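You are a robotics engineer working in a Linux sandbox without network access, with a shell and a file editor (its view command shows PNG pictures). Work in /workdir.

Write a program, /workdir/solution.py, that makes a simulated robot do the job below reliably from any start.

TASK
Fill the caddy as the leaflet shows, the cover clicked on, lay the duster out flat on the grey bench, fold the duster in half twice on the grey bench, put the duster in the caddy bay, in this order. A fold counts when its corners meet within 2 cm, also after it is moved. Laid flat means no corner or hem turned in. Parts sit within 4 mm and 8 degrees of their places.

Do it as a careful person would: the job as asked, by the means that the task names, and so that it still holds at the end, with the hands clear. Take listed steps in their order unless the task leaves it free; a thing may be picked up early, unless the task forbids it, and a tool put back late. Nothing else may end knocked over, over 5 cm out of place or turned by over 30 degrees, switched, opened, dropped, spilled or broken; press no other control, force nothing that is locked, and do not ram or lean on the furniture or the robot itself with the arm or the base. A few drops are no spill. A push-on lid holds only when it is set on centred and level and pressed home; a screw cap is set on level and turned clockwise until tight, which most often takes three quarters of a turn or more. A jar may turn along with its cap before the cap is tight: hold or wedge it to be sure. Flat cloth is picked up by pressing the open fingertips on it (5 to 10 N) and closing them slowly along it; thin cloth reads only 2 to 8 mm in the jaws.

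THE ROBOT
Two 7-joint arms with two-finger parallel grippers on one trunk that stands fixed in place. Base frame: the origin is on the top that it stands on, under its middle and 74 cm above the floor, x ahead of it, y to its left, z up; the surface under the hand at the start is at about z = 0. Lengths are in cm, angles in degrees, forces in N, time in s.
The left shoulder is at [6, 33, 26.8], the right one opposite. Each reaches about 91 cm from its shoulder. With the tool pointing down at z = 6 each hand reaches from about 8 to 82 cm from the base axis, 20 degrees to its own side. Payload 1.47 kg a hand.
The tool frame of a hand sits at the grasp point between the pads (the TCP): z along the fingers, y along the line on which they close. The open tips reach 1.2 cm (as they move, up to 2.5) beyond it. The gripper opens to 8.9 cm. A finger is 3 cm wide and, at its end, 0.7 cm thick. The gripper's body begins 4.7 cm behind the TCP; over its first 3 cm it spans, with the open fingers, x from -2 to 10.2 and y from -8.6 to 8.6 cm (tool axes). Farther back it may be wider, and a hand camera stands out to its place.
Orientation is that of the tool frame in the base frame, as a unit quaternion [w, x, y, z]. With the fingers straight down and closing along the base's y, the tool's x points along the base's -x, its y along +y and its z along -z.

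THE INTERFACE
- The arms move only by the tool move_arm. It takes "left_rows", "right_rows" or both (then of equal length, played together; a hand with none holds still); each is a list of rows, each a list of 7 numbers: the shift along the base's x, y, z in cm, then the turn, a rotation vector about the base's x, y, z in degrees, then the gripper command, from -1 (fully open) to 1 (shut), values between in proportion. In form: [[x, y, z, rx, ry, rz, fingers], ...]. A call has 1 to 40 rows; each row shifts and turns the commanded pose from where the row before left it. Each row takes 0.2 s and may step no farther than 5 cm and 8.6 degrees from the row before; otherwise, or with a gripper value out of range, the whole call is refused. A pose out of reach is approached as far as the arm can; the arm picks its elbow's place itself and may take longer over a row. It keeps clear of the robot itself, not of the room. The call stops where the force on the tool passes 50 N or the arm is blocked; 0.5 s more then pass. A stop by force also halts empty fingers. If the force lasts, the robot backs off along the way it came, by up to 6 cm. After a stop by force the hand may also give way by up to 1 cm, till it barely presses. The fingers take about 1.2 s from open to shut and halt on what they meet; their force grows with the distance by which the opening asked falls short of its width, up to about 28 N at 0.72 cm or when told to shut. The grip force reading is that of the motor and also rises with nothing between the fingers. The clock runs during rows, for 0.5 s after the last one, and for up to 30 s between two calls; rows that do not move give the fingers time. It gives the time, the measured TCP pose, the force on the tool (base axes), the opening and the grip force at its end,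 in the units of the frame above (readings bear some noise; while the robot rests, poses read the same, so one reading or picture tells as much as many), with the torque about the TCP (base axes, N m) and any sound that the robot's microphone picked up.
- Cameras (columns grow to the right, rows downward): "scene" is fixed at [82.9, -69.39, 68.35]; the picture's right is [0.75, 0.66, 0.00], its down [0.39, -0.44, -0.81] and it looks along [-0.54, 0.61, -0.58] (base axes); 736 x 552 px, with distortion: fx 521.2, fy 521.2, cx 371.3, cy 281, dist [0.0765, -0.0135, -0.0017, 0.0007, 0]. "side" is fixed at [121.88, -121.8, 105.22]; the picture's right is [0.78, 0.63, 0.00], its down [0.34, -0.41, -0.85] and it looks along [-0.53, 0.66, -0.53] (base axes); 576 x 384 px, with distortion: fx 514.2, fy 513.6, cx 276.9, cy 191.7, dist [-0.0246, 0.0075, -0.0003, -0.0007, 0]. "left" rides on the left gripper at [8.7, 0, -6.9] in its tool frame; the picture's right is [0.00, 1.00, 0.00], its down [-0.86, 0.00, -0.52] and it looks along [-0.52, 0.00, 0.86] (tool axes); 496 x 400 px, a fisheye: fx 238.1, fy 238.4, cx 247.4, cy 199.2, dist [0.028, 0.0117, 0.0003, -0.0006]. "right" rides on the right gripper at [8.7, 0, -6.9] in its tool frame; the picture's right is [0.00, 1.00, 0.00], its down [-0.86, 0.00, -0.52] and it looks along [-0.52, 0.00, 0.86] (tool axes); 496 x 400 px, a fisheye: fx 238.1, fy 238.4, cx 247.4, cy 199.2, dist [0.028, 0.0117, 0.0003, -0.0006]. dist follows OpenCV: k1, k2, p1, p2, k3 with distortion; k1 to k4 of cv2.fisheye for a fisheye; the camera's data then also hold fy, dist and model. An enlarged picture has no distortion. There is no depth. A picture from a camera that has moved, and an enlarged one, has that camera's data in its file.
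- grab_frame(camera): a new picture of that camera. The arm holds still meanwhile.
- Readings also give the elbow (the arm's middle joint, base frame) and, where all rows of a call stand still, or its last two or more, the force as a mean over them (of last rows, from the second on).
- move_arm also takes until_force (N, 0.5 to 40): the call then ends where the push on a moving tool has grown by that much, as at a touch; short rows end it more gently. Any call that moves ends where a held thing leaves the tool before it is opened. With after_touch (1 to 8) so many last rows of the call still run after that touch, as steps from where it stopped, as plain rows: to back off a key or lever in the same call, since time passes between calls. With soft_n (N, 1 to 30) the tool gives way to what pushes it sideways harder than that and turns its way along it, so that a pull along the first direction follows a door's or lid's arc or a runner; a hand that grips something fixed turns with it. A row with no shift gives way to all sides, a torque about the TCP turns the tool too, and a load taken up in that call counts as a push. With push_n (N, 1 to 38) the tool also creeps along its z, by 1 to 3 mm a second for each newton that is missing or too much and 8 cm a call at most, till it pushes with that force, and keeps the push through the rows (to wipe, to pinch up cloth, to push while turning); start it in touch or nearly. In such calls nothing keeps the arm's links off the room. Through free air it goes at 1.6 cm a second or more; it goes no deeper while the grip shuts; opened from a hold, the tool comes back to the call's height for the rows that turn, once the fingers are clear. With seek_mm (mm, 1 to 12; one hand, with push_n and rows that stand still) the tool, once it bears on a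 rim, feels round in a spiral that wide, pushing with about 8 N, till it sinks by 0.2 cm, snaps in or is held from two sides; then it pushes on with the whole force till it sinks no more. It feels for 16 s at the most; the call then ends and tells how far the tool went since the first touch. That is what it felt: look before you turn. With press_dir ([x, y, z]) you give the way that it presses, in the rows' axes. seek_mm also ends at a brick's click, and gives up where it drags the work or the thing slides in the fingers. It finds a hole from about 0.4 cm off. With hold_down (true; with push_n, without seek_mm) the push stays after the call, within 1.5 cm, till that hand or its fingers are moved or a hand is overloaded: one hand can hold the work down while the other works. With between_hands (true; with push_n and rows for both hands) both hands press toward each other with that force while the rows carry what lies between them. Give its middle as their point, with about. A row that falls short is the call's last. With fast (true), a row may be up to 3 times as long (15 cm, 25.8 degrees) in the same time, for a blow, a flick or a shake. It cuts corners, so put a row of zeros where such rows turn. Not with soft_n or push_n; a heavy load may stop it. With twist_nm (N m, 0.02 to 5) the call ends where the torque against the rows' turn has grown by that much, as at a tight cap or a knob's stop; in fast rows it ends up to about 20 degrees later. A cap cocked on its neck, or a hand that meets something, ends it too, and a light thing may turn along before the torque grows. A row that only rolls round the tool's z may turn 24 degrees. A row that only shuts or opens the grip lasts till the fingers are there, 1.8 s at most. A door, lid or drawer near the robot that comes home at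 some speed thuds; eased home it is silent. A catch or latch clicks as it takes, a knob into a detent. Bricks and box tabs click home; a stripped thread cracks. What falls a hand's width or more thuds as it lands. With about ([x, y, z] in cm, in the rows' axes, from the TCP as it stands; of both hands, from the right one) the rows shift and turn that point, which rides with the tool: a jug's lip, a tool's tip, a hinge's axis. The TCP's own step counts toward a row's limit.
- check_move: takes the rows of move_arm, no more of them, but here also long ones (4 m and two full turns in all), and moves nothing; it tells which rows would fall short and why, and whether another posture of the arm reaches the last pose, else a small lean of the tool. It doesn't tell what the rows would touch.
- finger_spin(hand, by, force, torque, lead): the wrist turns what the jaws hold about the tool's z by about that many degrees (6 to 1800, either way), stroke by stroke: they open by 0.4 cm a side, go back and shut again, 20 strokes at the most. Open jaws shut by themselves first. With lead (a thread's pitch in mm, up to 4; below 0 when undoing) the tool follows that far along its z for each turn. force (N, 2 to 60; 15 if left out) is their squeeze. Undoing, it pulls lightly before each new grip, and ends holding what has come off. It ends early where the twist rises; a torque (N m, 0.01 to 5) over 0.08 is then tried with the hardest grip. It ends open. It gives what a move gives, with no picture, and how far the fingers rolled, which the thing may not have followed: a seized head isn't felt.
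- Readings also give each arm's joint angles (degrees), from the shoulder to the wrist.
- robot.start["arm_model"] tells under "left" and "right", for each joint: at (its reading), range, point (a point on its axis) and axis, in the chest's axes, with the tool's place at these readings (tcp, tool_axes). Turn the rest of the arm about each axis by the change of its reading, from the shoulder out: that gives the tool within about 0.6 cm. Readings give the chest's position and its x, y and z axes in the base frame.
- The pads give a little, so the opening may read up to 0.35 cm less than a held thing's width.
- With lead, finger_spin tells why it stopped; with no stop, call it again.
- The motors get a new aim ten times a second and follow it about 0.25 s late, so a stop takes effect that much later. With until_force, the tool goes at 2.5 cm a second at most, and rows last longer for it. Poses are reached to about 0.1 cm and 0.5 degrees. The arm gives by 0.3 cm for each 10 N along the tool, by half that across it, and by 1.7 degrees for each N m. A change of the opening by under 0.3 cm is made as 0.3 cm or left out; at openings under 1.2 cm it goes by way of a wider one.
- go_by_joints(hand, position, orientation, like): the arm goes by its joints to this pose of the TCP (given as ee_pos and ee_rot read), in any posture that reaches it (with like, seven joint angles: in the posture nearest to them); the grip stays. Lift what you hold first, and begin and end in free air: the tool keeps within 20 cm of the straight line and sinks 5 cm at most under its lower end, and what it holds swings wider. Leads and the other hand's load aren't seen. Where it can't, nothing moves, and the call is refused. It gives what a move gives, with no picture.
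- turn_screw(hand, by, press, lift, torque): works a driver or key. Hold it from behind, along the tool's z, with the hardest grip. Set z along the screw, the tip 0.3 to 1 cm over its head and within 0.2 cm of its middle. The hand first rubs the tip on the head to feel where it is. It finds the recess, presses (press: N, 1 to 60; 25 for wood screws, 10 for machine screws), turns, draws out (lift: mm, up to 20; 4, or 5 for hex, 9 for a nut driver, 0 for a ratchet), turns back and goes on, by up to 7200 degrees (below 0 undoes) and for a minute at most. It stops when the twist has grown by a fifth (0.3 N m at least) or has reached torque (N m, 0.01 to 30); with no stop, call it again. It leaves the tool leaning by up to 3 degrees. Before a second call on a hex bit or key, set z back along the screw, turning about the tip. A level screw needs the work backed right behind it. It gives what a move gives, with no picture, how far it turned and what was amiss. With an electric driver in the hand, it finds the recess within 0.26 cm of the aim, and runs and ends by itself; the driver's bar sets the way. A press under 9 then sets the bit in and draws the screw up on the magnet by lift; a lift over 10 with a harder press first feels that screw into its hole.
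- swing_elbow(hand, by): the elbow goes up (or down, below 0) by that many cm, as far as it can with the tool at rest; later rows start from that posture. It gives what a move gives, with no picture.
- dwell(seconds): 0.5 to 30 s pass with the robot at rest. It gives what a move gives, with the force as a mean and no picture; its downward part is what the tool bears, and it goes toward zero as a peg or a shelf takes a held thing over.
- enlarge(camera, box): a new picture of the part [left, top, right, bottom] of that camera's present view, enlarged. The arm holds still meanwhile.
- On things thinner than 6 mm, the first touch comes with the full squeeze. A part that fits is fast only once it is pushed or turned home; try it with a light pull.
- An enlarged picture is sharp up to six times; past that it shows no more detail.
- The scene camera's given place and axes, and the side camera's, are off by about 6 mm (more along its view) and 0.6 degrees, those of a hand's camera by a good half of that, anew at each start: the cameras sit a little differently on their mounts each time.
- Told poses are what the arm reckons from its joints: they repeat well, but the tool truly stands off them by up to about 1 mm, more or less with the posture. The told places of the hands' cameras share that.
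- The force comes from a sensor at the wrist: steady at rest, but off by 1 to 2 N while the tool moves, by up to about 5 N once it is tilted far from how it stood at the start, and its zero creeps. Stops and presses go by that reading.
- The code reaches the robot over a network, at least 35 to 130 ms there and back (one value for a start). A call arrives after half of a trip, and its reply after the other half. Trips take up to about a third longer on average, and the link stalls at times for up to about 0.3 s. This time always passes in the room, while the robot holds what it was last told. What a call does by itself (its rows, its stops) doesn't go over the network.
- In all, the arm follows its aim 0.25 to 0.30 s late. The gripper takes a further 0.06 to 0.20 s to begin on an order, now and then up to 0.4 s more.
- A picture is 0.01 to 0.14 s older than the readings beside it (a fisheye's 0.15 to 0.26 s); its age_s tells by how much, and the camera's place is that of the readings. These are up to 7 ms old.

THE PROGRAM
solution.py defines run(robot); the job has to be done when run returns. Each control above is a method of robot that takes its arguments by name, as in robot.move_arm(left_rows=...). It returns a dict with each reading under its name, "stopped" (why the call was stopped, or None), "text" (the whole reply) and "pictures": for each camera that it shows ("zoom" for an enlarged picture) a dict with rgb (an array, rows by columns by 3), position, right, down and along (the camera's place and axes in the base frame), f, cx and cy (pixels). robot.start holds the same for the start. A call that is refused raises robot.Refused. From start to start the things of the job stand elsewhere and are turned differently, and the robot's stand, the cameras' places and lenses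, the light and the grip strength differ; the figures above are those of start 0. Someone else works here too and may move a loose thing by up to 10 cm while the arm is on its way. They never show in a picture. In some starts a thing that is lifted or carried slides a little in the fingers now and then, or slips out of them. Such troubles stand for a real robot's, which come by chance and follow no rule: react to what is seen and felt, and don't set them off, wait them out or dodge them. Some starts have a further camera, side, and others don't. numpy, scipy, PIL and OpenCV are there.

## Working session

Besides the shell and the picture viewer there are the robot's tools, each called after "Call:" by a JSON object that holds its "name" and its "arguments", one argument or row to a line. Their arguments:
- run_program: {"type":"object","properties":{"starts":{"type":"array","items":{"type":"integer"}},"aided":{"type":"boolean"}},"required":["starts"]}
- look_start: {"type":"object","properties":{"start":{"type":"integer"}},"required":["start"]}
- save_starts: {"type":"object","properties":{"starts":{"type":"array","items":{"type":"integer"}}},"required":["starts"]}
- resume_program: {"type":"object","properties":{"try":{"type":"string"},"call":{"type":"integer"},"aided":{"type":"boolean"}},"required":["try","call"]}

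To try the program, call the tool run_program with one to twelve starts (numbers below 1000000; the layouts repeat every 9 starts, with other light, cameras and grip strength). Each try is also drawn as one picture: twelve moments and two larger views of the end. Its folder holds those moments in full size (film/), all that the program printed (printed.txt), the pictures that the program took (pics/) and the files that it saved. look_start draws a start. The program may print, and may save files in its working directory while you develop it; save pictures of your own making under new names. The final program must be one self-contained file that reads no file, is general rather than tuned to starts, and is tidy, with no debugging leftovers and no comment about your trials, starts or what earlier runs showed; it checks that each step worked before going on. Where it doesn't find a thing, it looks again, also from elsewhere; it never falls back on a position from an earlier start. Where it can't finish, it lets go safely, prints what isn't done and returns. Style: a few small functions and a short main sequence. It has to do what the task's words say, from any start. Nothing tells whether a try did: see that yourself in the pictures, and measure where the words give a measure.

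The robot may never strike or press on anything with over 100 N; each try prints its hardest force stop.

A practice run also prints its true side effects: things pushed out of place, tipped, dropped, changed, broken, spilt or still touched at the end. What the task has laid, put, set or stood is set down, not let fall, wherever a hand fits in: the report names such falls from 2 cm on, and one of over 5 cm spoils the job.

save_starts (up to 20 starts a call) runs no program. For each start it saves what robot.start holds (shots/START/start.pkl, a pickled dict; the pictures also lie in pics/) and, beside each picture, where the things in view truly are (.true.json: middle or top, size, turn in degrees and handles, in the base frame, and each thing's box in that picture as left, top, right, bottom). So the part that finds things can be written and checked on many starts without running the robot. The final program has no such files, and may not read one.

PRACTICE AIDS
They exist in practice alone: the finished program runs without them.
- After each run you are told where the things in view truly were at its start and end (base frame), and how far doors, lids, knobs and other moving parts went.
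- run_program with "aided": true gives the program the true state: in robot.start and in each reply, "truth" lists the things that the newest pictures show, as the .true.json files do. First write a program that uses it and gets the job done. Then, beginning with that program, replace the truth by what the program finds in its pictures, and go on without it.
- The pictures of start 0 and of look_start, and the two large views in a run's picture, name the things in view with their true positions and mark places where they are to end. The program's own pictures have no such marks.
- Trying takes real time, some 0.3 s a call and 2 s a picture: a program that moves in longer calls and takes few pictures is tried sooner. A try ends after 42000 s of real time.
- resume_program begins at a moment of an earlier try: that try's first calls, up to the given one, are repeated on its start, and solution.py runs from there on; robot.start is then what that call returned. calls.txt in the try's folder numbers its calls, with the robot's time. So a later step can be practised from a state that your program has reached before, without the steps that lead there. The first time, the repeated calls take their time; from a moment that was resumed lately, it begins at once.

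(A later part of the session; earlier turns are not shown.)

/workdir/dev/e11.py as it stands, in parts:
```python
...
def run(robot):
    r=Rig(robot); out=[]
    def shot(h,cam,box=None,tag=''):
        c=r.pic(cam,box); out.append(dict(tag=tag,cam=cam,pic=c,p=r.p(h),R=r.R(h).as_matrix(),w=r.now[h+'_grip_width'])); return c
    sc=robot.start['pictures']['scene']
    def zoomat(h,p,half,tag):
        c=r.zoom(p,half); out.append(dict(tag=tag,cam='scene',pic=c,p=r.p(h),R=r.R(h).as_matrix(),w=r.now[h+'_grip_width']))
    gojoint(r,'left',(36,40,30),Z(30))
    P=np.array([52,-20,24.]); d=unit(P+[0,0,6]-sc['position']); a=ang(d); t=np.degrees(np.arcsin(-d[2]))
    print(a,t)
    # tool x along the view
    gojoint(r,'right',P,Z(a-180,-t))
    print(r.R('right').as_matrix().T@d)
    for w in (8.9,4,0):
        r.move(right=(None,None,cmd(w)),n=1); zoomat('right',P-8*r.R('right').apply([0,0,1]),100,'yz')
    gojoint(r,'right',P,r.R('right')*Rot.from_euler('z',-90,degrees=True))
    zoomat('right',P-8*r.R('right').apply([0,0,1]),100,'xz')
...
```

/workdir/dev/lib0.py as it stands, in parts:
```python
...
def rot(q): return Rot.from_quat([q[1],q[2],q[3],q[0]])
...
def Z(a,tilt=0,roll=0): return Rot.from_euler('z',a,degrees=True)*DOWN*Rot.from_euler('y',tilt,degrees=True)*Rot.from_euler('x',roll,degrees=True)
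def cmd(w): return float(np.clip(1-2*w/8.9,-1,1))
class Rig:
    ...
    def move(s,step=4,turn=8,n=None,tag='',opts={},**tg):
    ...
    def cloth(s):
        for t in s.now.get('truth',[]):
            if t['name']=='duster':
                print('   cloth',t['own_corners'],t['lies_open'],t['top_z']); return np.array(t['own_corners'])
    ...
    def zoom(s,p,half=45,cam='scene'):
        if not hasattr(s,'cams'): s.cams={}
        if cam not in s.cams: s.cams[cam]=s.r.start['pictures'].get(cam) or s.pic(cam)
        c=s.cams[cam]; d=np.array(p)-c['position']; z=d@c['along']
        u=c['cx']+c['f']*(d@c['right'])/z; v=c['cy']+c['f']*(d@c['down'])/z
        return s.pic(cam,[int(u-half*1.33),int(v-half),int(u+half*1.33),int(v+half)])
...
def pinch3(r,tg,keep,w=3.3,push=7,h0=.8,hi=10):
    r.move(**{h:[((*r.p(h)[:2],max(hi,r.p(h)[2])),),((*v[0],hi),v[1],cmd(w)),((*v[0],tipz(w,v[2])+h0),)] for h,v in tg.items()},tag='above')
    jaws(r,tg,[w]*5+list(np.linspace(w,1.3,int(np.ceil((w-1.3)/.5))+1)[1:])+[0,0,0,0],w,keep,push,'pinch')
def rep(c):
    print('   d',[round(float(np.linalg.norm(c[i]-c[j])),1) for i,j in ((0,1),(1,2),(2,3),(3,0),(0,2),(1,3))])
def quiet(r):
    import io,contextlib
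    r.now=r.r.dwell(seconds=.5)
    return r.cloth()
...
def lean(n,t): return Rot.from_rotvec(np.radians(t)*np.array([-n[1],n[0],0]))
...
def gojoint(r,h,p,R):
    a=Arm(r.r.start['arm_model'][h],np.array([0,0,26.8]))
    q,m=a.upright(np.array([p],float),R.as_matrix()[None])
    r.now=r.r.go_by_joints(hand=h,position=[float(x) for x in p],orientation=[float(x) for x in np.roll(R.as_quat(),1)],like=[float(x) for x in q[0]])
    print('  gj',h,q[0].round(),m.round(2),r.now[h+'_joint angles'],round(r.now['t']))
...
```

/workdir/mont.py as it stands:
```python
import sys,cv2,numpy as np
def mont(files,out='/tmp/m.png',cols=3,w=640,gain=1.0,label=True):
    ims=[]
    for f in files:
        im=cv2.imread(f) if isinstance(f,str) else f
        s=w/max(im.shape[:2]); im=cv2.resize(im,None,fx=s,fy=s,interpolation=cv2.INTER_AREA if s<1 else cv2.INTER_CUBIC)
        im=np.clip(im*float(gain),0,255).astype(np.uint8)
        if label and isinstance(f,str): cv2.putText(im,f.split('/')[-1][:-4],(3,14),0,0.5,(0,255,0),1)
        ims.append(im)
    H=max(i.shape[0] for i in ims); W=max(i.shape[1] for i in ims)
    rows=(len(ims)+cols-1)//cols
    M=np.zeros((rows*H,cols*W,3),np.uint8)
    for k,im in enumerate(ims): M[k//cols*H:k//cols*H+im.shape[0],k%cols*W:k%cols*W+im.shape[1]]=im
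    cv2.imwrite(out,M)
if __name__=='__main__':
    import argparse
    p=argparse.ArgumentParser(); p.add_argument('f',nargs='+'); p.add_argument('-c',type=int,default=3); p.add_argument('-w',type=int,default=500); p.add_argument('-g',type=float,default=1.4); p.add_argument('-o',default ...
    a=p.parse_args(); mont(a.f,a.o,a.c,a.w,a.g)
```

Call:
{"name": "run_program", "arguments": {
  "starts": [0],
  "aided": true
}}

```text
start 0: the program ran to its end; ended at 45 s after 42 calls; force stops 0; side effects: none; picture: runs/020_start0/film.png
truly, at the start (base frame, cm): pump bottle middle [33.5, -36.5, 6.6], turned 111.0 degrees; slim black marker middle [29.2, -25.3, 6.9], turned 111.0 degrees; slim orange marker middle [31.2, -30.4, 6.9], turned 111.0 degrees; red eraser middle [39.7, -24.6, 2.5], turned 111.0 degrees; pump cover middle [43.2, -33.9, 2.6], turned 111.0 degrees; duster middle [27.4, 2.8, 2.0], its own corners [[36.1, 7.5, 0.3], [35.7, -2.5, 0.4], [17.6, -3.1, 0.3], [26.1, 14.9, 0.6]], 29% lying open; grey bench top [12.6, -2.0, 0.0], turned -90.0 degrees; caddy bay top [37.6, 39.0, 0.6], turned 90.0 degrees; cleaning caddy middle [37.6, 35.0, 2.0], turned 90.0 degrees; small parts board middle [36.4, -30.1, 1.9], turned 111.0 degrees
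truly, at the end (base frame, cm): pump bottle middle [33.5, -36.5, 6.6], turned 111.0 degrees; slim black marker middle [29.2, -25.3, 6.9], turned 111.0 degrees; slim orange marker middle [31.2, -30.4, 6.9], turned 111.0 degrees; red eraser middle [39.7, -24.6, 2.5], turned 111.0 degrees; pump cover middle [43.2, -33.9, 2.6], turned 111.0 degrees; duster middle [27.4, 2.8, 2.0], its own corners [[36.1, 7.5, 0.3], [35.7, -2.5, 0.4], [17.6, -3.1, 0.3], [26.1, 14.9, 0.6]], 29% lying open; grey bench top [12.6, -2.0, 0.0], turned -90.0 degrees; caddy bay top [37.6, 39.0, 0.6], turned 90.0 degrees; small parts board middle [36.4, -30.1, 1.9], turned 111.0 degrees; cleaning caddy middle [37.6, 35.0, 2.0], turned 90.0 degrees
  gj left [ -13.  -34.    0.  135.   -0.   78. -163.] [0.] [-10.6, -33.8, -2.0, 135.5, -1.2, 78.3, -162.0] 2
122.03144474858497 33.3553312321787
  gj right [ 30.  -0.   0. 120. -38.  64. -74.] [0.] [34.8, -0.4, -5.0, 120.3, -37.7, 64.0, -74.1] 4
[ 1. -0. -0.]
[ t=5 real=4] r [ 51.99 -20.06  24.02] F[0.1, 0.0, -0.1] w8.88 g0.0 
[ t=6 real=6] r [ 52.   -20.06  24.02] F[0.2, -0.1, -0.2] w4.04 g0.0 
[ t=8 real=8] r [ 52.   -20.06  24.01] F[0.2, -0.2, -0.1] w0.0 g20.7 
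  gj right [  30.   -0.    0.  120.  -38.   64. -164.] [0.] [33.8, -0.5, -4.2, 120.4, -37.5, 64.0, -164.5] 11
[ t=13 real=13] r [ 52.   -20.05  24.01] F[0.3, 0.1, -0.2] w8.88 g0.0 
  gj right [   6.  -35.    0.  136.    0.   79. -144.] [0.] [5.8, -35.2, -0.1, 136.5, -0.2, 78.6, -144.5] 14
  gj left [  10.  -12.    0.  147.   -0.   45. -160.] [0.] [10.8, -12.1, -0.9, 147.1, -0.5, 45.3, -159.5] 16
  gj left [  4. -25.   0. 158.  -0.  47. -76.] [0.] [4.9, -25.1, -0.5, 158.3, -0.2, 46.6, -75.5] 18
  gj left [ 17. -32.   0. 163.  -0.  49.  26.] [0.] [16.3, -31.8, 0.4, 163.0, 0.0, 48.8, 26.6] 21
  gj left [ 20. -17.   0. 152.  -0.  45. 120.] [0.] [18.6, -16.7, 1.4, 151.5, 0.7, 45.4, 119.6] 24
  gj left [  -5.  -25.    0.  127.   -0.   78. -165.] [0.] [-3.8, -24.5, -1.1, 127.0, -0.6, 77.7, -165.0] 31
  gj left [ -2. -39.   0. 137.  -0.  82.  18.] [0.] [-1.6, -39.2, 0.1, 137.1, 0.0, 82.1, 18.3] 35
  gj right [   6.  -35.    0.  145.    0.   71. -164.] [0.] [7.8, -35.2, -1.8, 144.4, -1.2, 71.0, -163.2] 36
  gj right [  5. -37.   0. 146.   0.  72. -75.] [0.] [5.3, -37.3, -0.5, 145.9, -0.3, 71.4, -75.1] 39
  gj right [  6. -38.   0. 146.   0.  72.  16.] [0.] [5.8, -38.4, 0.4, 146.5, 0.2, 71.9, 16.3] 42
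  gj right [  7. -36.   0. 145.   0.  71. 107.] [0.] [5.4, -36.4, 1.4, 145.3, 0.9, 71.1, 106.1] 45
```

```bash
cd /workdir; ls runs/020_start0 runs/020_start0/pics | head -80
```

```text
runs/020_start0:
calls.txt
film
film.png
pics
printed.txt
solution.py
views.pkl

runs/020_start0/pics:
000_left.json
000_left.png
000_right.json
000_right.png
000_scene.json
000_scene.png
000_side.json
000_side.png
004_zoom.json
004_zoom.png
007_zoom.json
007_zoom.png
009_zoom.json
009_zoom.png
011_zoom.json
011_zoom.png
016_left.json
016_left.png
017_zoom.json
017_zoom.png
020_left.json
020_left.png
021_zoom.json
021_zoom.png
023_left.json
023_left.png
024_zoom.json
024_zoom.png
027_left.json
027_left.png
028_zoom.json
028_zoom.png
031_left.json
031_left.png
032_zoom.json
032_zoom.png
034_left.json
034_left.png
035_zoom.json
035_zoom.png
038_right.json
038_right.png
039_zoom.json
039_zoom.png
041_right.json
041_right.png
042_zoom.json
042_zoom.png
045_right.json
045_right.png
046_zoom.json
046_zoom.png
048_right.json
048_right.png
049_zoom.json
049_zoom.png
```

```bash
cd /workdir; cat > /tmp/g.py <<'E'
import pickle,numpy as np,cv2
V=pickle.load(open('runs/020_start0/views.pkl','rb'))
print({k:(v if k!='rgb' else v.shape) for k,v in V[0]['pic'].items()}); print({k:(v if k!='rgb' else v.shape) for k,v in V[4]['pic'].items()}); print({k:(v if k!='rgb' else v.shape) for k,v in V[5]['pic'].items()})
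def proj(c,P):
    d=P-np.array(c['position']); z=d@c['along']
    return np.stack([c['cx']+c['f']*(d@c['right'])/z,c['cy']+c['f']*(d@c['down'])/z],-1)
ims=[]
for v in V[:4]:
    s=22; a,z=np.meshgrid(np.arange(-11,11,1/s),np.arange(-20,4,1/s))
    T=np.stack([0*a,a,z],-1) if v['tag']=='yz' else np.stack([a,0*a,z],-1)
    uv=proj(v['pic'],v['p']+T@v['R'].T).astype(np.float32)
    im=cv2.remap(v['pic']['rgb'][...,::-1],uv[...,0],uv[...,1],cv2.INTER_CUBIC)
    im=(255*(im/255.)**.6).astype(np.uint8)
    for k in range(-10,11,2): cv2.line(im,((k+11)*s,0),((k+11)*s,24*s),(0,200,0) if k else (0,0,255),1); cv2.putText(im,str(k),((k+11)*s,12),0,.4,(0,0,255))
    for k in range(-20,4,2): cv2.line(im,(0,(k+20)*s),(22*s,(k+20)*s),(0,200,0) if k else (0,0,255),1); cv2.putText(im,str(k),(0,(k+20)*s),0,.4,(0,0,255))
    ims.append(im)
cv2.imwrite('/tmp/m.png',np.vstack([np.hstack(ims[:2]),np.hstack(ims[2:])]))
E
python3 /tmp/g.py; python3 mont.py runs/020_start0/pics/0{17,21,24,28,32,35,39,42,46,49}_zoom.png runs/020_start0/pics/0{16_left,38_right}.png -w 420 -c 4 -g 1 -o /tmp/m2.png
```

```text
{'position': array([ 82.9 , -69.39,  68.35]), 'right': array([0.7488, 0.6628, 0.    ]), 'down': array([ 0.3851, -0.4351, -0.8138]), 'along': array([-0.5394,  0.6094, -0.5811]), 'f': 1442.0, 'cx': 167.5, 'cy': 378.9, 'age_s': 0.099, 'rgb': (550, 736, 3)}
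{'position': array([33.23, 25.32, 20.08]), 'right': array([-0.1755,  0.9844,  0.0054]), 'down': array([0.8452, 0.1479, 0.5137]), 'along': array([ 0.5048,  0.0947, -0.858 ]), 'f': 238.1, 'cx': 247.4, 'cy': 199.2, 'fy': 238.4, 'dist': array([ 0.028 ,  0.0117,  0.0003, -0.0006]), 'model': 'fisheye', 'age_s': 0.213, 'rgb': (400, 496, 3)}
{'position': array([33.22, 25.33, 20.07]), 'right': array([-0.1755,  0.9844,  0.0049]), 'down': array([0.8451, 0.1481, 0.5139]), 'along': array([ 0.5051,  0.0943, -0.8579]), 'f': 368.2, 'cx': 246.3, 'cy': 420.6, 'age_s': 0.227, 'rgb': (496, 496, 3)}
```

View /tmp/m.png

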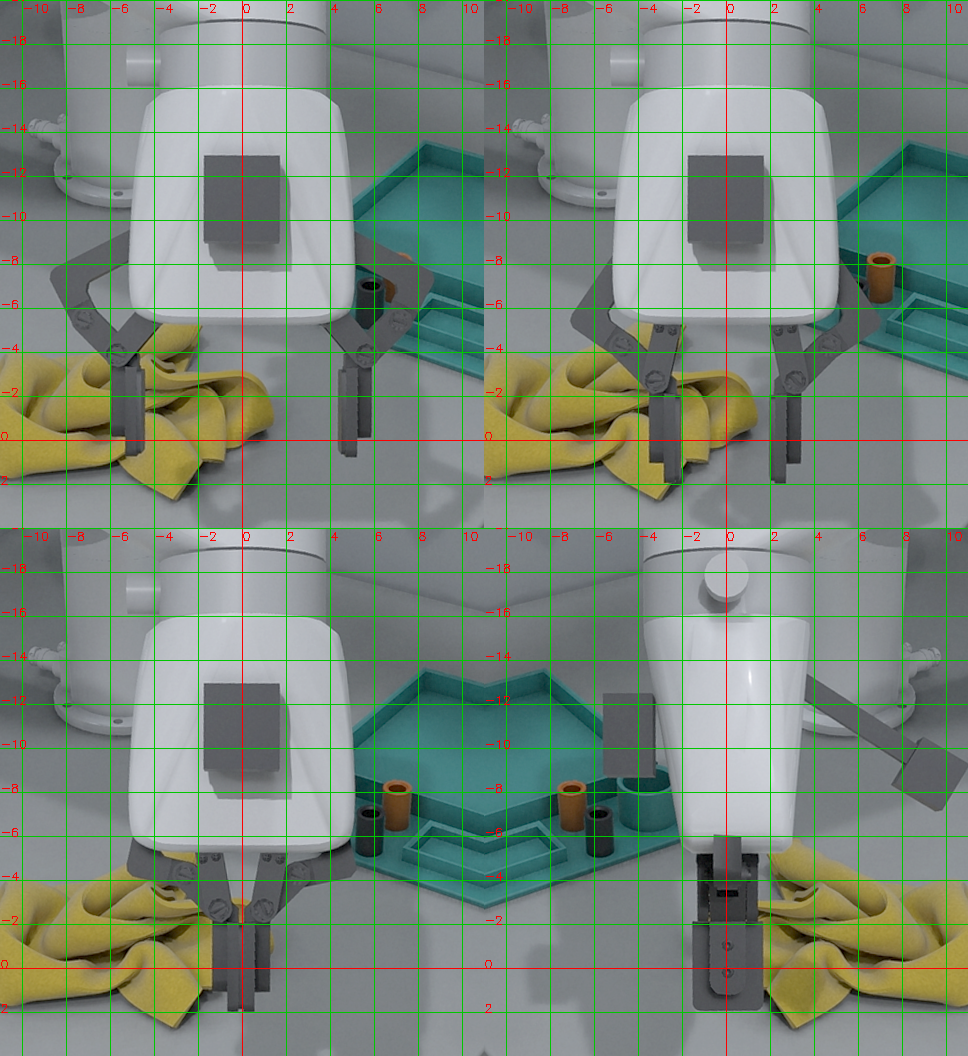

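View /tmp/m2.png

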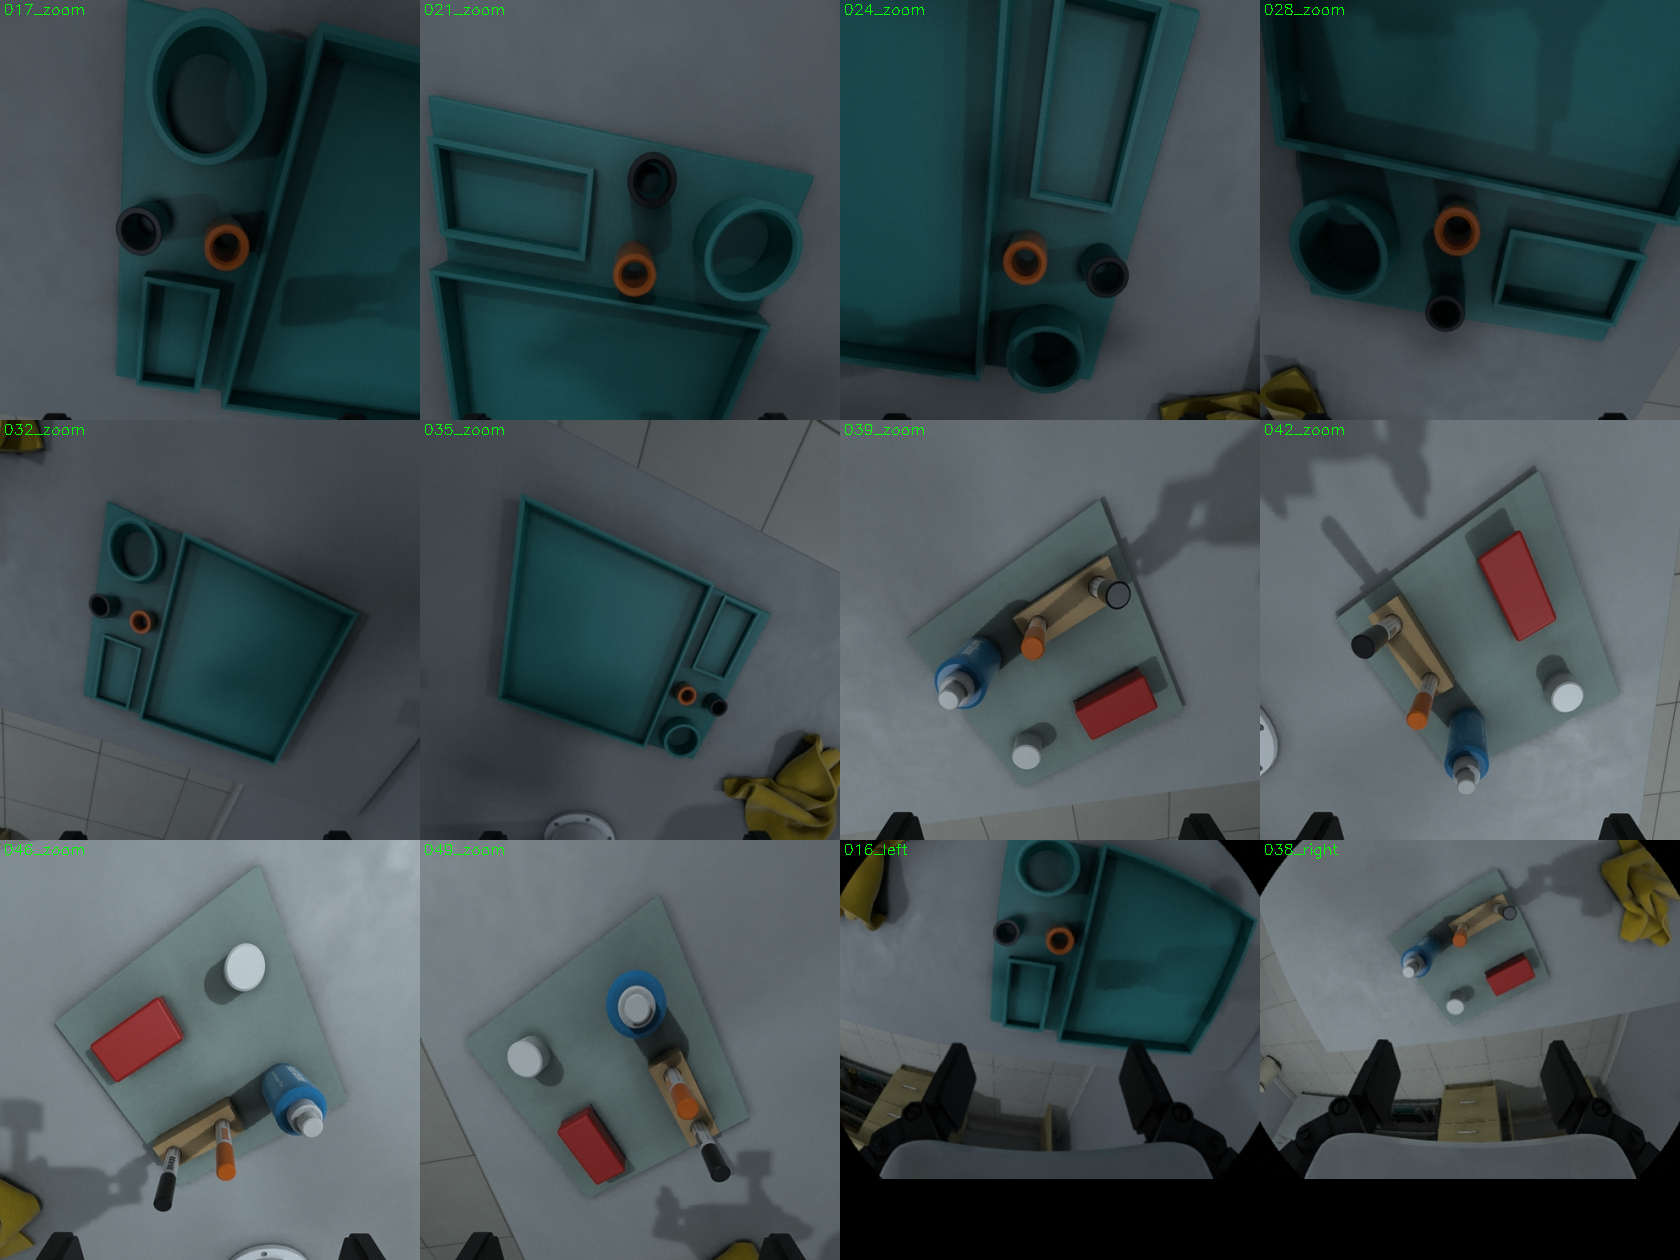

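```bash
cd /workdir
cat > dev/vis0.py <<'E'
import pickle,numpy as np,cv2
from scipy.spatial.transform import Rotation as Rot
from scipy.optimize import least_squares
from scipy.ndimage import map_coordinates,gaussian_filter
np.set_printoptions(precision=2,suppress=True,linewidth=200)
def proj(c,P,fix=np.zeros(6)):
    A=np.array([c['right'],c['down'],c['along']])
    d=((P-c['position'])@A.T-fix[:3])@Rot.from_rotvec(fix[3:],degrees=True).as_matrix()
    if c.get('model')=='fisheye':
        r=np.hypot(d[...,0],d[...,1]); t=np.arctan2(r,d[...,2]); k=c['dist']
        s=t*(1+k[0]*t**2+k[1]*t**4+k[2]*t**6+k[3]*t**8)/r
    else: s=1/d[...,2]
    return np.stack([c['cx']+c['f']*d[...,0]*s,c['cy']+c.get('fy',c['f'])*d[...,1]*s],-1)
def circle(x,y,z,r,n=36):
    a=np.linspace(0,2*np.pi,n,endpoint=False); u=np.c_[np.cos(a),np.sin(a),0*a]
    return np.c_[np.array([x,y,z])+r*u,-u[:,1],u[:,0],0*a]
def rect(x,y,z,a,b,n=14):
    C=np.array([[x-a/2,y-b/2,z],[x+a/2,y-b/2,z],[x+a/2,y+b/2,z],[x-a/2,y+b/2,z]]); o=[]
    for p,q in zip(C,np.roll(C,-1,0)):
        for f in np.linspace(.08,.92,n): o.append(np.r_[p+f*(q-p),(q-p)/np.linalg.norm(q-p)])
    return np.array(o)
def place(E,x,y,yaw):
    R=Rot.from_euler('z',yaw,degrees=True).as_matrix(); return np.c_[E[:,:3]@R.T+[x,y,0],E[:,3:]@R.T]
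def search(c,E,fix,rng,sig=1.):
    uv=proj(c,E[:,:3],fix); t=proj(c,E[:,:3]+.05*E[:,3:],fix)-uv; t/=np.linalg.norm(t,axis=1,keepdims=True)+1e-9; n=np.c_[t[:,1],-t[:,0]]
    s=np.arange(-rng-1,rng+1.01,.25); G=uv[:,None]+s[None,:,None]*n[:,None]
    im=gaussian_filter(np.sqrt(c['rgb'].astype(float)*255),(sig,sig,0))
    v=np.stack([map_coordinates(im[...,k],[G[...,1],G[...,0]],order=1,mode='nearest') for k in range(3)],-1)
    g=np.linalg.norm(v[:,8:]-v[:,:-8],axis=2); k=g.argmax(1); w=g.max(1)
    H,W=im.shape[:2]; ok=(uv[:,0]>3)&(uv[:,0]<W-4)&(uv[:,1]>3)&(uv[:,1]<H-4)&(k>0)&(k<g.shape[1]-1)
    return uv+s[4:-4][k][:,None]*n,n,np.clip(w/15,0,1)*ok
def overlay(c,E,fix,s=2,g=.6):
    im=cv2.resize((255*(c['rgb'][...,::-1]/255.)**g).astype(np.uint8),None,fx=s,fy=s,interpolation=cv2.INTER_CUBIC)
    for u,v in proj(c,E[:,:3],fix):
        if abs(u)<5e3 and abs(v)<5e3: cv2.circle(im,(int(((u+.5)*s-.5)*16),int(((v+.5)*s-.5)*16)),16,(0,255,255),-1,cv2.LINE_AA,4)
    return im
E
cat > /tmp/g.py <<'E'
exec(open('/workdir/dev/vis0.py').read())
V=pickle.load(open('runs/020_start0/views.pkl','rb'))
C=[v['pic'] for v in V if v['tag'].startswith('caddy') and 'model' not in v['pic']]
# hand-read points (montage 420px): orange, black, cup rim centres, pocket outer corners, bay outer corners
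s=496/420
pts={'or':[(227,247),(634,273),(1025,262),(1457,231),(141,622),(686,695)],'bl':[(139,231),(652,179),(1107,276),(1445,313),(99,605),(719,708)],
'cup':[(206,90),(752,253),(1045,360),(1339,248),(134,549),(680,741)]}
off=[(0,0),(420,0),(840,0),(1260,0),(0,420),(420,420)]
def res(p):
    r=[proj(c,p[6+3*i:9+3*i],p[:6])-(np.array(pts[k][j])-off[j])*s for i,k in enumerate(pts) for j,c in enumerate(C)]
    return np.r_[np.ravel(r),p[:3]/.3,p[3:6]/.3]
o=least_squares(res,np.r_[np.zeros(6),36.7,27,4,36.7,23.5,4,31.5,25.7,3.6],loss='soft_l1');print(o.x,o.fun)
fix=o.x[:6]
ims=[]
for z in (1.8,2.6,3.6):
  row=[]
  for c in C[:4:2]:
    k=30;X,Y=np.meshgrid(np.arange(-15,-2,1/k),np.arange(11,-11,-1/k)); P=np.stack([37.6-Y,35+X,0*X+z],-1)
    uv=proj(c,P,fix).astype(np.float32); im=cv2.remap((255*(c['rgb'][...,::-1]/255.)**.55).astype(np.uint8),uv[...,0],uv[...,1],cv2.INTER_CUBIC)
    row.append(im.astype(float))
  im=((row[0]+row[1])/2).astype(np.uint8)
  for x in range(-14,-2,2): cv2.line(im,((x+15)*k,0),((x+15)*k,22*k),(0,0,255),1); cv2.putText(im,str(x),((x+15)*k,12),0,.4,(0,255,255))
  for y in range(-10,11,2): cv2.line(im,(0,(11-y)*k),(13*k,(11-y)*k),(0,0,255),1); cv2.putText(im,str(y),(0,(11-y)*k),0,.4,(0,255,255))
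  ims.append(im)
cv2.imwrite('/tmp/m.png',np.hstack(ims))
E
python3 /tmp/g.py
```

```text
[ 0.11  0.05  0.06 -0.05 -0.08 -0.17 36.39 27.01  3.63 36.4  22.58  3.66 30.5  24.96  3.3 ] [ 0.1  -1.18 -0.8   1.11  0.66 -0.41 -0.27 -0.03 -0.45  0.27  0.3   0.16  0.11 -1.36 -1.8   0.39  1.59  0.51 -0.38  0.21  0.06  1.04 -0.69 -0.74  2.13 -0.35 -0.77  0.19  0.44 -0.88 -0.05  2.09  0.01
 -0.65  0.33  0.42  0.38  0.16  0.19 -0.18 -0.26 -0.57]
```

View /tmp/m.png

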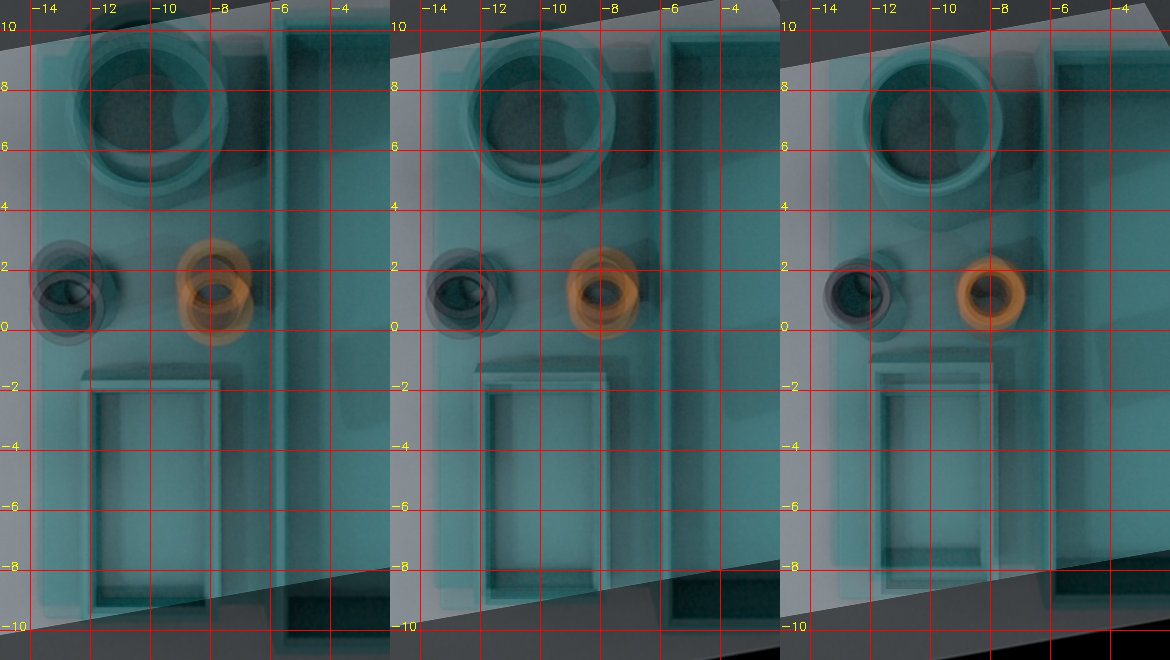

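```bash
cd /workdir; cat > /tmp/g.py <<'E'
exec(open('/workdir/dev/vis0.py').read())
V=pickle.load(open('runs/020_start0/views.pkl','rb'))
C=[v['pic'] for v in V if v['tag'].startswith('caddy') and 'model' not in v['pic']]
names='cx cy cz cro cri ox oy oz sro sri bx by px py pz pa pb pw wz wx wa wb ww'.split()
p0=np.r_[0.11,0.05,0.06,-0.05,-0.08,-0.17, -10,7,3.6,2.4,2.05, -8,1.2,3.6,1.15,.8,-12.4,1.2, -10,-5.6,1.8,4.4,7.8,.3, 2.6,4,19.6,19.6,.4]
def model(p):
    d=dict(zip(names,p[6:])); g=type('o',(),d)
    return place(np.vstack([circle(g.cx,g.cy,g.cz,g.cro),circle(g.cx,g.cy,g.cz,g.cri),circle(g.ox,g.oy,g.oz,g.sro,20),circle(g.ox,g.oy,g.oz,g.sri,20),circle(g.bx,g.by,g.oz,g.sro,20),circle(g.bx,g.by,g.oz,g.sri,20),
      rect(g.px,g.py,g.pz,g.pa,g.pb,8),rect(g.px,g.py,g.pz,g.pa-2*g.pw,g.pb-2*g.pw,8),rect(g.wx,0,g.wz,g.wa,g.wb),rect(g.wx,0,g.wz,g.wa-2*g.ww,g.wb-2*g.ww)]),37.6,35,90)
p=p0
for rng in (4,3,3,2,2,2):
    E=model(p); S=[search(c,E,p[:6],rng,.7) for c in C]
    def res(p):
        E=model(p); return np.r_[np.concatenate([((proj(c,E[:,:3],p[:6])-t)*n).sum(1)*w for c,(t,n,w) in zip(C,S)]),p[:6]/.3]
    o=least_squares(res,p,loss='soft_l1',f_scale=.5);p=o.x; print(p[:6],np.abs(o.fun).mean())
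print({k:round(v,2) for k,v in zip(names,p[6:].tolist())})
ims=[overlay(c,model(p),p[:6],1.3) for c in C]
cv2.imwrite('/tmp/m.png',np.vstack([np.hstack(ims[:2]),np.hstack(ims[2:4])]))
E
python3 /tmp/g.py
```

```text
[ 0.1  -0.06  0.23 -0.1  -0.09 -0.1 ] 0.9208112086760193
[ 0.12 -1.23  2.24 -0.04 -0.11 -0.11] 0.5759051160914669
[ 0.14 -1.93  3.4  -0.04 -0.13 -0.13] 0.5809417156113611
[ 0.14 -1.16  2.05 -0.09 -0.15 -0.12] 0.4412589114049186
[ 0.15 -1.14  1.99 -0.11 -0.18 -0.1 ] 0.4286141590172487
[ 0.15 -1.36  2.36 -0.11 -0.18 -0.09] 0.41553817844771257
{'cx': -10.02, 'cy': 6.89, 'cz': 1.14, 'cro': 2.43, 'cri': 1.99, 'ox': -7.99, 'oy': 1.2, 'oz': 1.28, 'sro': 1.11, 'sri': 0.83, 'bx': -12.35, 'by': 1.21, 'px': -9.89, 'py': -5.57, 'pz': -1.06, 'pa': 4.4, 'pb': 7.84, 'pw': 0.22, 'wz': -0.13, 'wx': 4.0, 'wa': 19.34, 'wb': 19.26, 'ww': 0.0}
```

View /tmp/m.png

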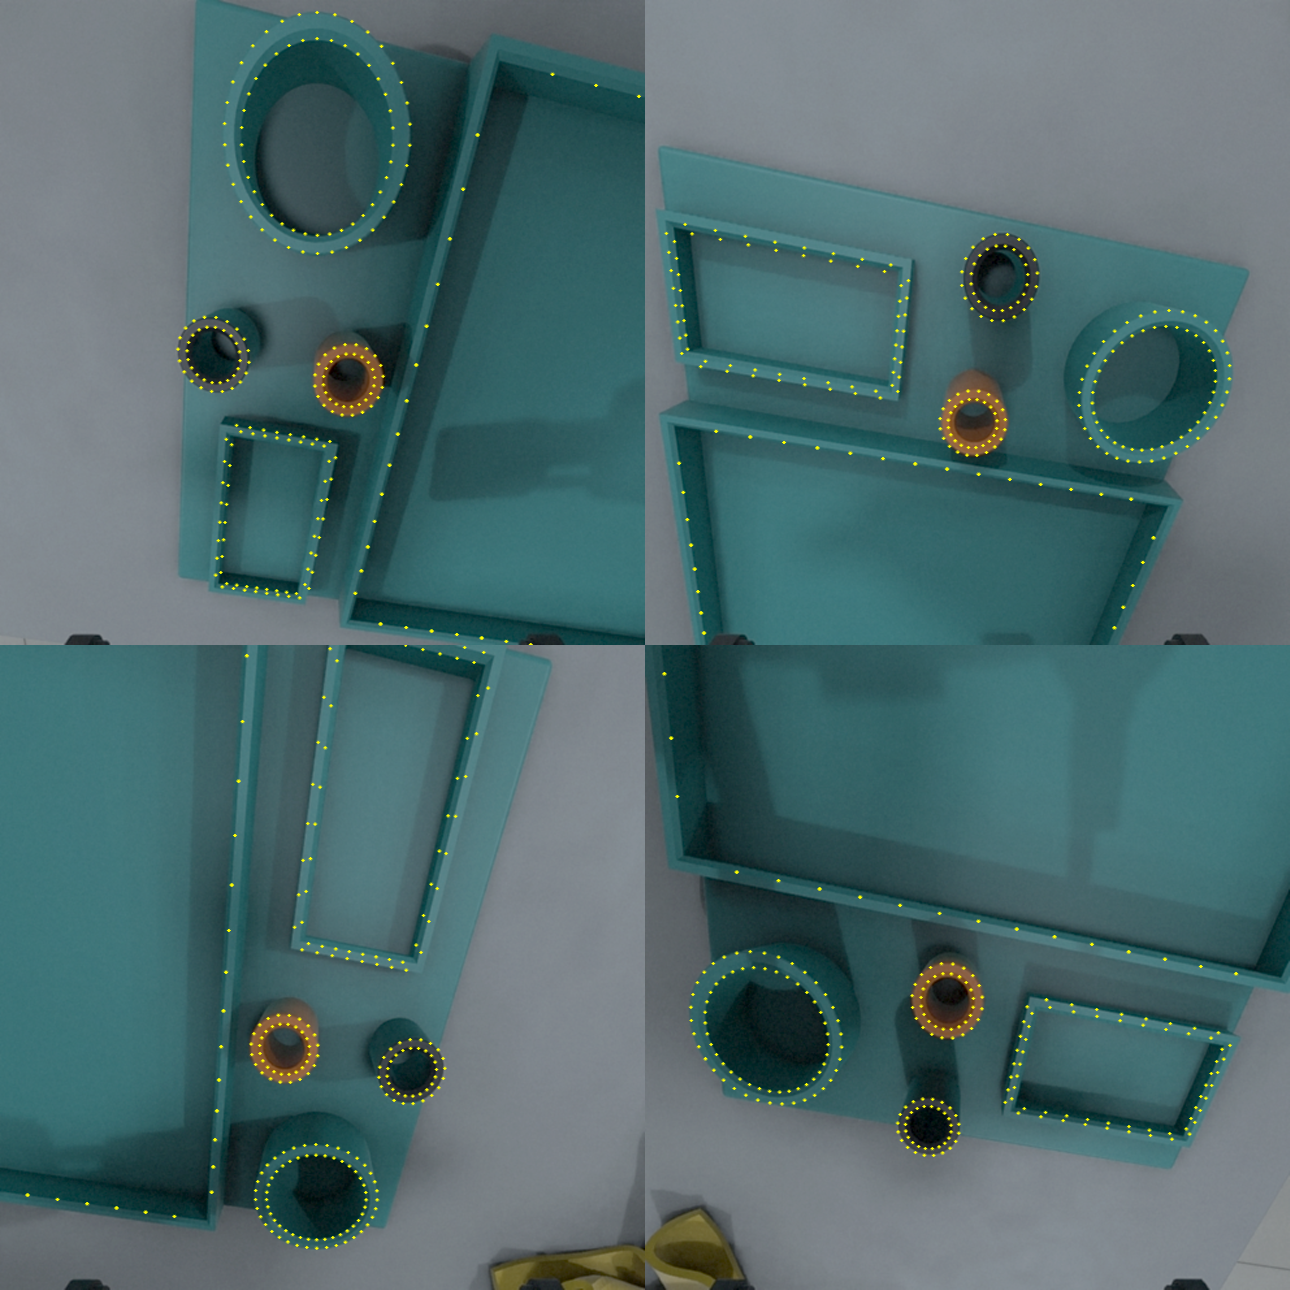

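```bash
cd /workdir
cat >> dev/lib0.py <<'E'
def tipx(w): return 1.2+np.sqrt(5.5**2-(w/2-.9)**2)-4.2
def lowpose(xy,z,R,w):
    # pose with the lower fingertip's outer corner at xy,z
    s=-np.sign(R.as_matrix()[2,1]); return (np.r_[xy,z]-R.apply([0,s*(w/2+.7),tipx(w)]),R,cmd(w))
def hanglay(r,hs,end,n,roll=50,path=((22,15.5,.3),(11,11.5,1),(3,3.8,1),(0,1.3,1)),wopen=2.6,cam='scene',R0=None,lift=4):
    R0=R0 or {h:r.R(h) for h in hs}
    def pose(h,back,z,u):
        R=lean(n,roll*u)*R0[h]; return (np.r_[end[h]-n*back,z]-R.apply([0,0,2.45]),R)
    em=np.mean([end[h] for h in hs],0)
    r.move(**{h:[(r.p(h)+[0,0,lift],),pose(h,path[0][0],path[0][1]+1,path[0][2])] for h in hs},step=2,turn=5,tag='hang')
    r.zoom((*(em-n*path[0][0]),9),60,cam);r.cloth()
    r.move(**{h:[pose(h,*w) for w in path] for h in hs},step=1.5,turn=5,tag='lay')
    r.zoom((*(em-n*7),2),50,cam);r.cloth()
    up=np.r_[-n*np.cos(np.radians(roll)),np.sin(np.radians(roll))]
    r.move(**{h:(r.p(h)+up*(wopen-.6)/2,None,cmd(wopen)) for h in hs},n=3)
    r.move(**{h:[(r.p(h)+[*(n*3.5),.5],),(r.p(h)+[*(n*5),8],)] for h in hs},step=1.5)
    r.zoom((*(em-n*7),1),50,cam);c=r.cloth();rep(c); return c
E
cat > dev/e12.py <<'E'
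def run(robot):
    r=Rig(robot)
    c=quiet(r)
    n=np.array([1.,0])
    c=hanglay(r,('left','right'),{'left':np.array([44,17.2]),'right':np.array([44,-11.])},n)
    r.move(left=(r.p('left')+[0,0,12],Z(90)),right=(r.p('right')+[0,0,12],Z(-90)))
    gojoint(r,'right',(30,-42,30),Z(-40)); gojoint(r,'left',(38,3.3,15),Z(0))
    m=c[:,:2].mean(0)+[7,0]
    pinch3(r,{'left':(m,Z(0),0)},{'left':(0,0)},w=5,push=10,h0=1.3)
    r.move(left=[((*m,18),),((34,3.3,19),Z(90))],step=2,turn=6)
    c=hanglay(r,('left',),{'left':np.array([44,3.3])},n,lift=0)
E
cat dev/lib0.py dev/kin.py dev/e12.py > solution.py; sed -n 28,36p runs/017_start0/calls.txt
```

```text
28 59.4 s dwell
29 62.2 s move_arm
30 64.3 s go_by_joints
31 66.8 s go_by_joints
32 69.4 s move_arm
33 76.0 s move_arm
34 78.5 s move_arm
35 78.5 s grab_frame
36 78.6 s enlarge
```

Call:
{"name": "resume_program", "arguments": {
  "try": "runs/017_start0",
  "call": 33,
  "aided": true
}}

```text
start 0: the program ran to its end; ended at 120 s after 22 calls; force stops 0; side effects: none; picture: runs/021_start0/film.png
truly, at the start (base frame, cm): pump bottle middle [33.5, -36.5, 6.6], turned 111.0 degrees; slim black marker middle [29.2, -25.3, 6.9], turned 111.0 degrees; slim orange marker middle [31.2, -30.4, 6.9], turned 111.0 degrees; red eraser middle [39.7, -24.6, 2.5], turned 111.0 degrees; pump cover middle [43.2, -33.9, 2.6], turned 111.0 degrees; duster middle [27.4, 2.8, 2.0], its own corners [[36.1, 7.5, 0.3], [35.7, -2.5, 0.4], [17.6, -3.1, 0.3], [26.1, 14.9, 0.6]], 29% lying open; grey bench top [12.6, -2.0, 0.0], turned -90.0 degrees; caddy bay top [37.6, 39.0, 0.6], turned 90.0 degrees; cleaning caddy middle [37.6, 35.0, 2.0], turned 90.0 degrees; small parts board middle [36.4, -30.1, 1.9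], turned 111.0 degrees
truly, at the end (base frame, cm): pump bottle middle [33.5, -36.5, 6.6], turned 111.0 degrees; slim black marker middle [29.2, -25.3, 6.9], turned 111.0 degrees; slim orange marker middle [31.2, -30.4, 6.9], turned 111.0 degrees; red eraser middle [39.7, -24.6, 2.5], turned 111.0 degrees; pump cover middle [43.2, -33.9, 2.6], turned 111.0 degrees; duster middle [37.7, 2.7, 1.2], its own corners [[32.2, -6.1, 1.9], [31.7, -3.5, 0.3], [29.8, -3.1, 0.3], [29.6, -3.8, 0.9]], 29% lying open; grey bench top [12.6, -2.0, 0.0], turned -90.0 degrees; caddy bay top [37.6, 39.0, 0.6], turned 90.0 degrees; small parts board middle [36.4, -30.1, 1.9], turned 111.0 degrees; cleaning caddy middle [37.6, 35.0, 2.0], turned 90.0 degrees
   cloth [[10.4, 17.8, 0.5], [10.4, -11.6, 0.3], [36.6, -11.6, 0.3], [36.5, 18.2, 0.7]] 0.9 1.8
[hang t=80 real=23] l [22.46 17.37 18.52] F[0.0, -0.2, -0.4] w0.4 g28.1 r [ 22.42 -11.29  18.33] F[0.2, 0.2, -0.1] w0.4 g27.3 
   cloth [[21.4, 17.9, 2.8], [20.6, -11.4, 2.6], [23.1, -11.4, 2.4], [22.9, 18.1, 2.7]] 0.1 17.5
[lay t=85 real=49] l [45.92 17.28  2.95] F[-0.2, 0.0, 0.2] w0.4 g27.9 r [ 45.87 -11.     2.97] F[-0.1, 0.2, 0.0] w0.4 g27.6 
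   cloth [[30.6, 18.0, 1.2], [30.4, -11.5, 0.8], [31.1, -11.6, 0.3], [31.5, 18.3, 0.3]] 0.51 2.2
[ t=87 real=55] l [45.27 17.22  3.74] F[0.0, -0.1, -0.2] w2.6 g0.0 r [ 45.24 -10.94   3.76] F[0.1, 0.3, -0.3] w2.6 g0.1 
[ t=89 real=59] l [50.3  17.19 11.8 ] F[-0.2, -0.1, -0.3] w2.6 g0.1 r [ 50.24 -10.99  11.74] F[0.2, 0.2, -0.3] w2.6 g0.1 
   cloth [[30.6, 18.0, 1.1], [30.4, -11.5, 0.8], [31.1, -11.6, 0.3], [31.5, 18.3, 0.3]] 0.51 3.1
   d [29.5, 0.9, 29.9, 1.2, 29.6, 29.8]
[ t=91 real=61] l [50.31 17.19 23.72] F[0.1, -0.1, 0.3] w2.6 g0.1 r [ 50.17 -10.97  23.7 ] F[0.1, 0.5, 0.1] w2.6 g0.1 
  gj right [ -21.  -45.    0.  142.    0.   83. -161.] [0.] [-17.3, -44.8, -2.2, 142.2, -1.6, 82.7, -158.7] 94
  gj left [  43.   -0.    0.  131.   -0.   49. -137.] [0.] [50.1, -0.3, -7.1, 131.0, -0.3, 49.5, -136.7] 96
[above t=98 real=66] l [37.94  3.35  3.6 ] F[0.2, -0.4, 0.2] w4.97 g0.0 
[pinch t=104 real=104] l [38.16  3.16  3.21] F[0.7, -1.4, 8.8] w0.96 g27.7 
[ t=109 real=134] l [33.82  3.57 18.43] F[0.0, -0.1, -0.6] w0.81 g23.7 
[hang t=111 real=145] l [22.65  3.27 18.85] F[0.1, -0.1, -0.4] w0.75 g22.7 
   cloth [[17.2, -4.4, 4.9], [23.8, -2.8, 2.5], [22.9, -2.7, 2.0], [20.9, -3.4, 2.2]] 0.1 18.0
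[lay t=116 real=171] l [45.89  3.35  2.93] F[-0.7, 0.1, 1.7] w0.72 g21.8 
   cloth [[32.3, -6.1, 1.9], [31.8, -3.5, 0.3], [29.8, -3.1, 0.4], [29.7, -3.8, 0.9]] 0.28 3.7
[ t=117 real=177] l [45.31  3.39  3.7 ] F[0.1, 0.0, -0.2] w2.56 g0.1 
[ t=120 real=182] l [50.3   3.35 11.63] F[0.0, -0.2, -0.4] w2.56 g0.0 
   cloth [[32.2, -6.1, 1.9], [31.7, -3.5, 0.3], [29.8, -3.1, 0.3], [29.6, -3.8, 0.9]] 0.29 3.5
   d [3.1, 1.9, 0.9, 3.6, 4.2, 2.2]
```

```bash
cd /workdir; python3 mont.py $(ls runs/021_start0/pics/*zoom.png) -w 450 -c 3; tail -1 runs/021_start0/calls.txt
```

```text
55 119.9 s enlarge
```

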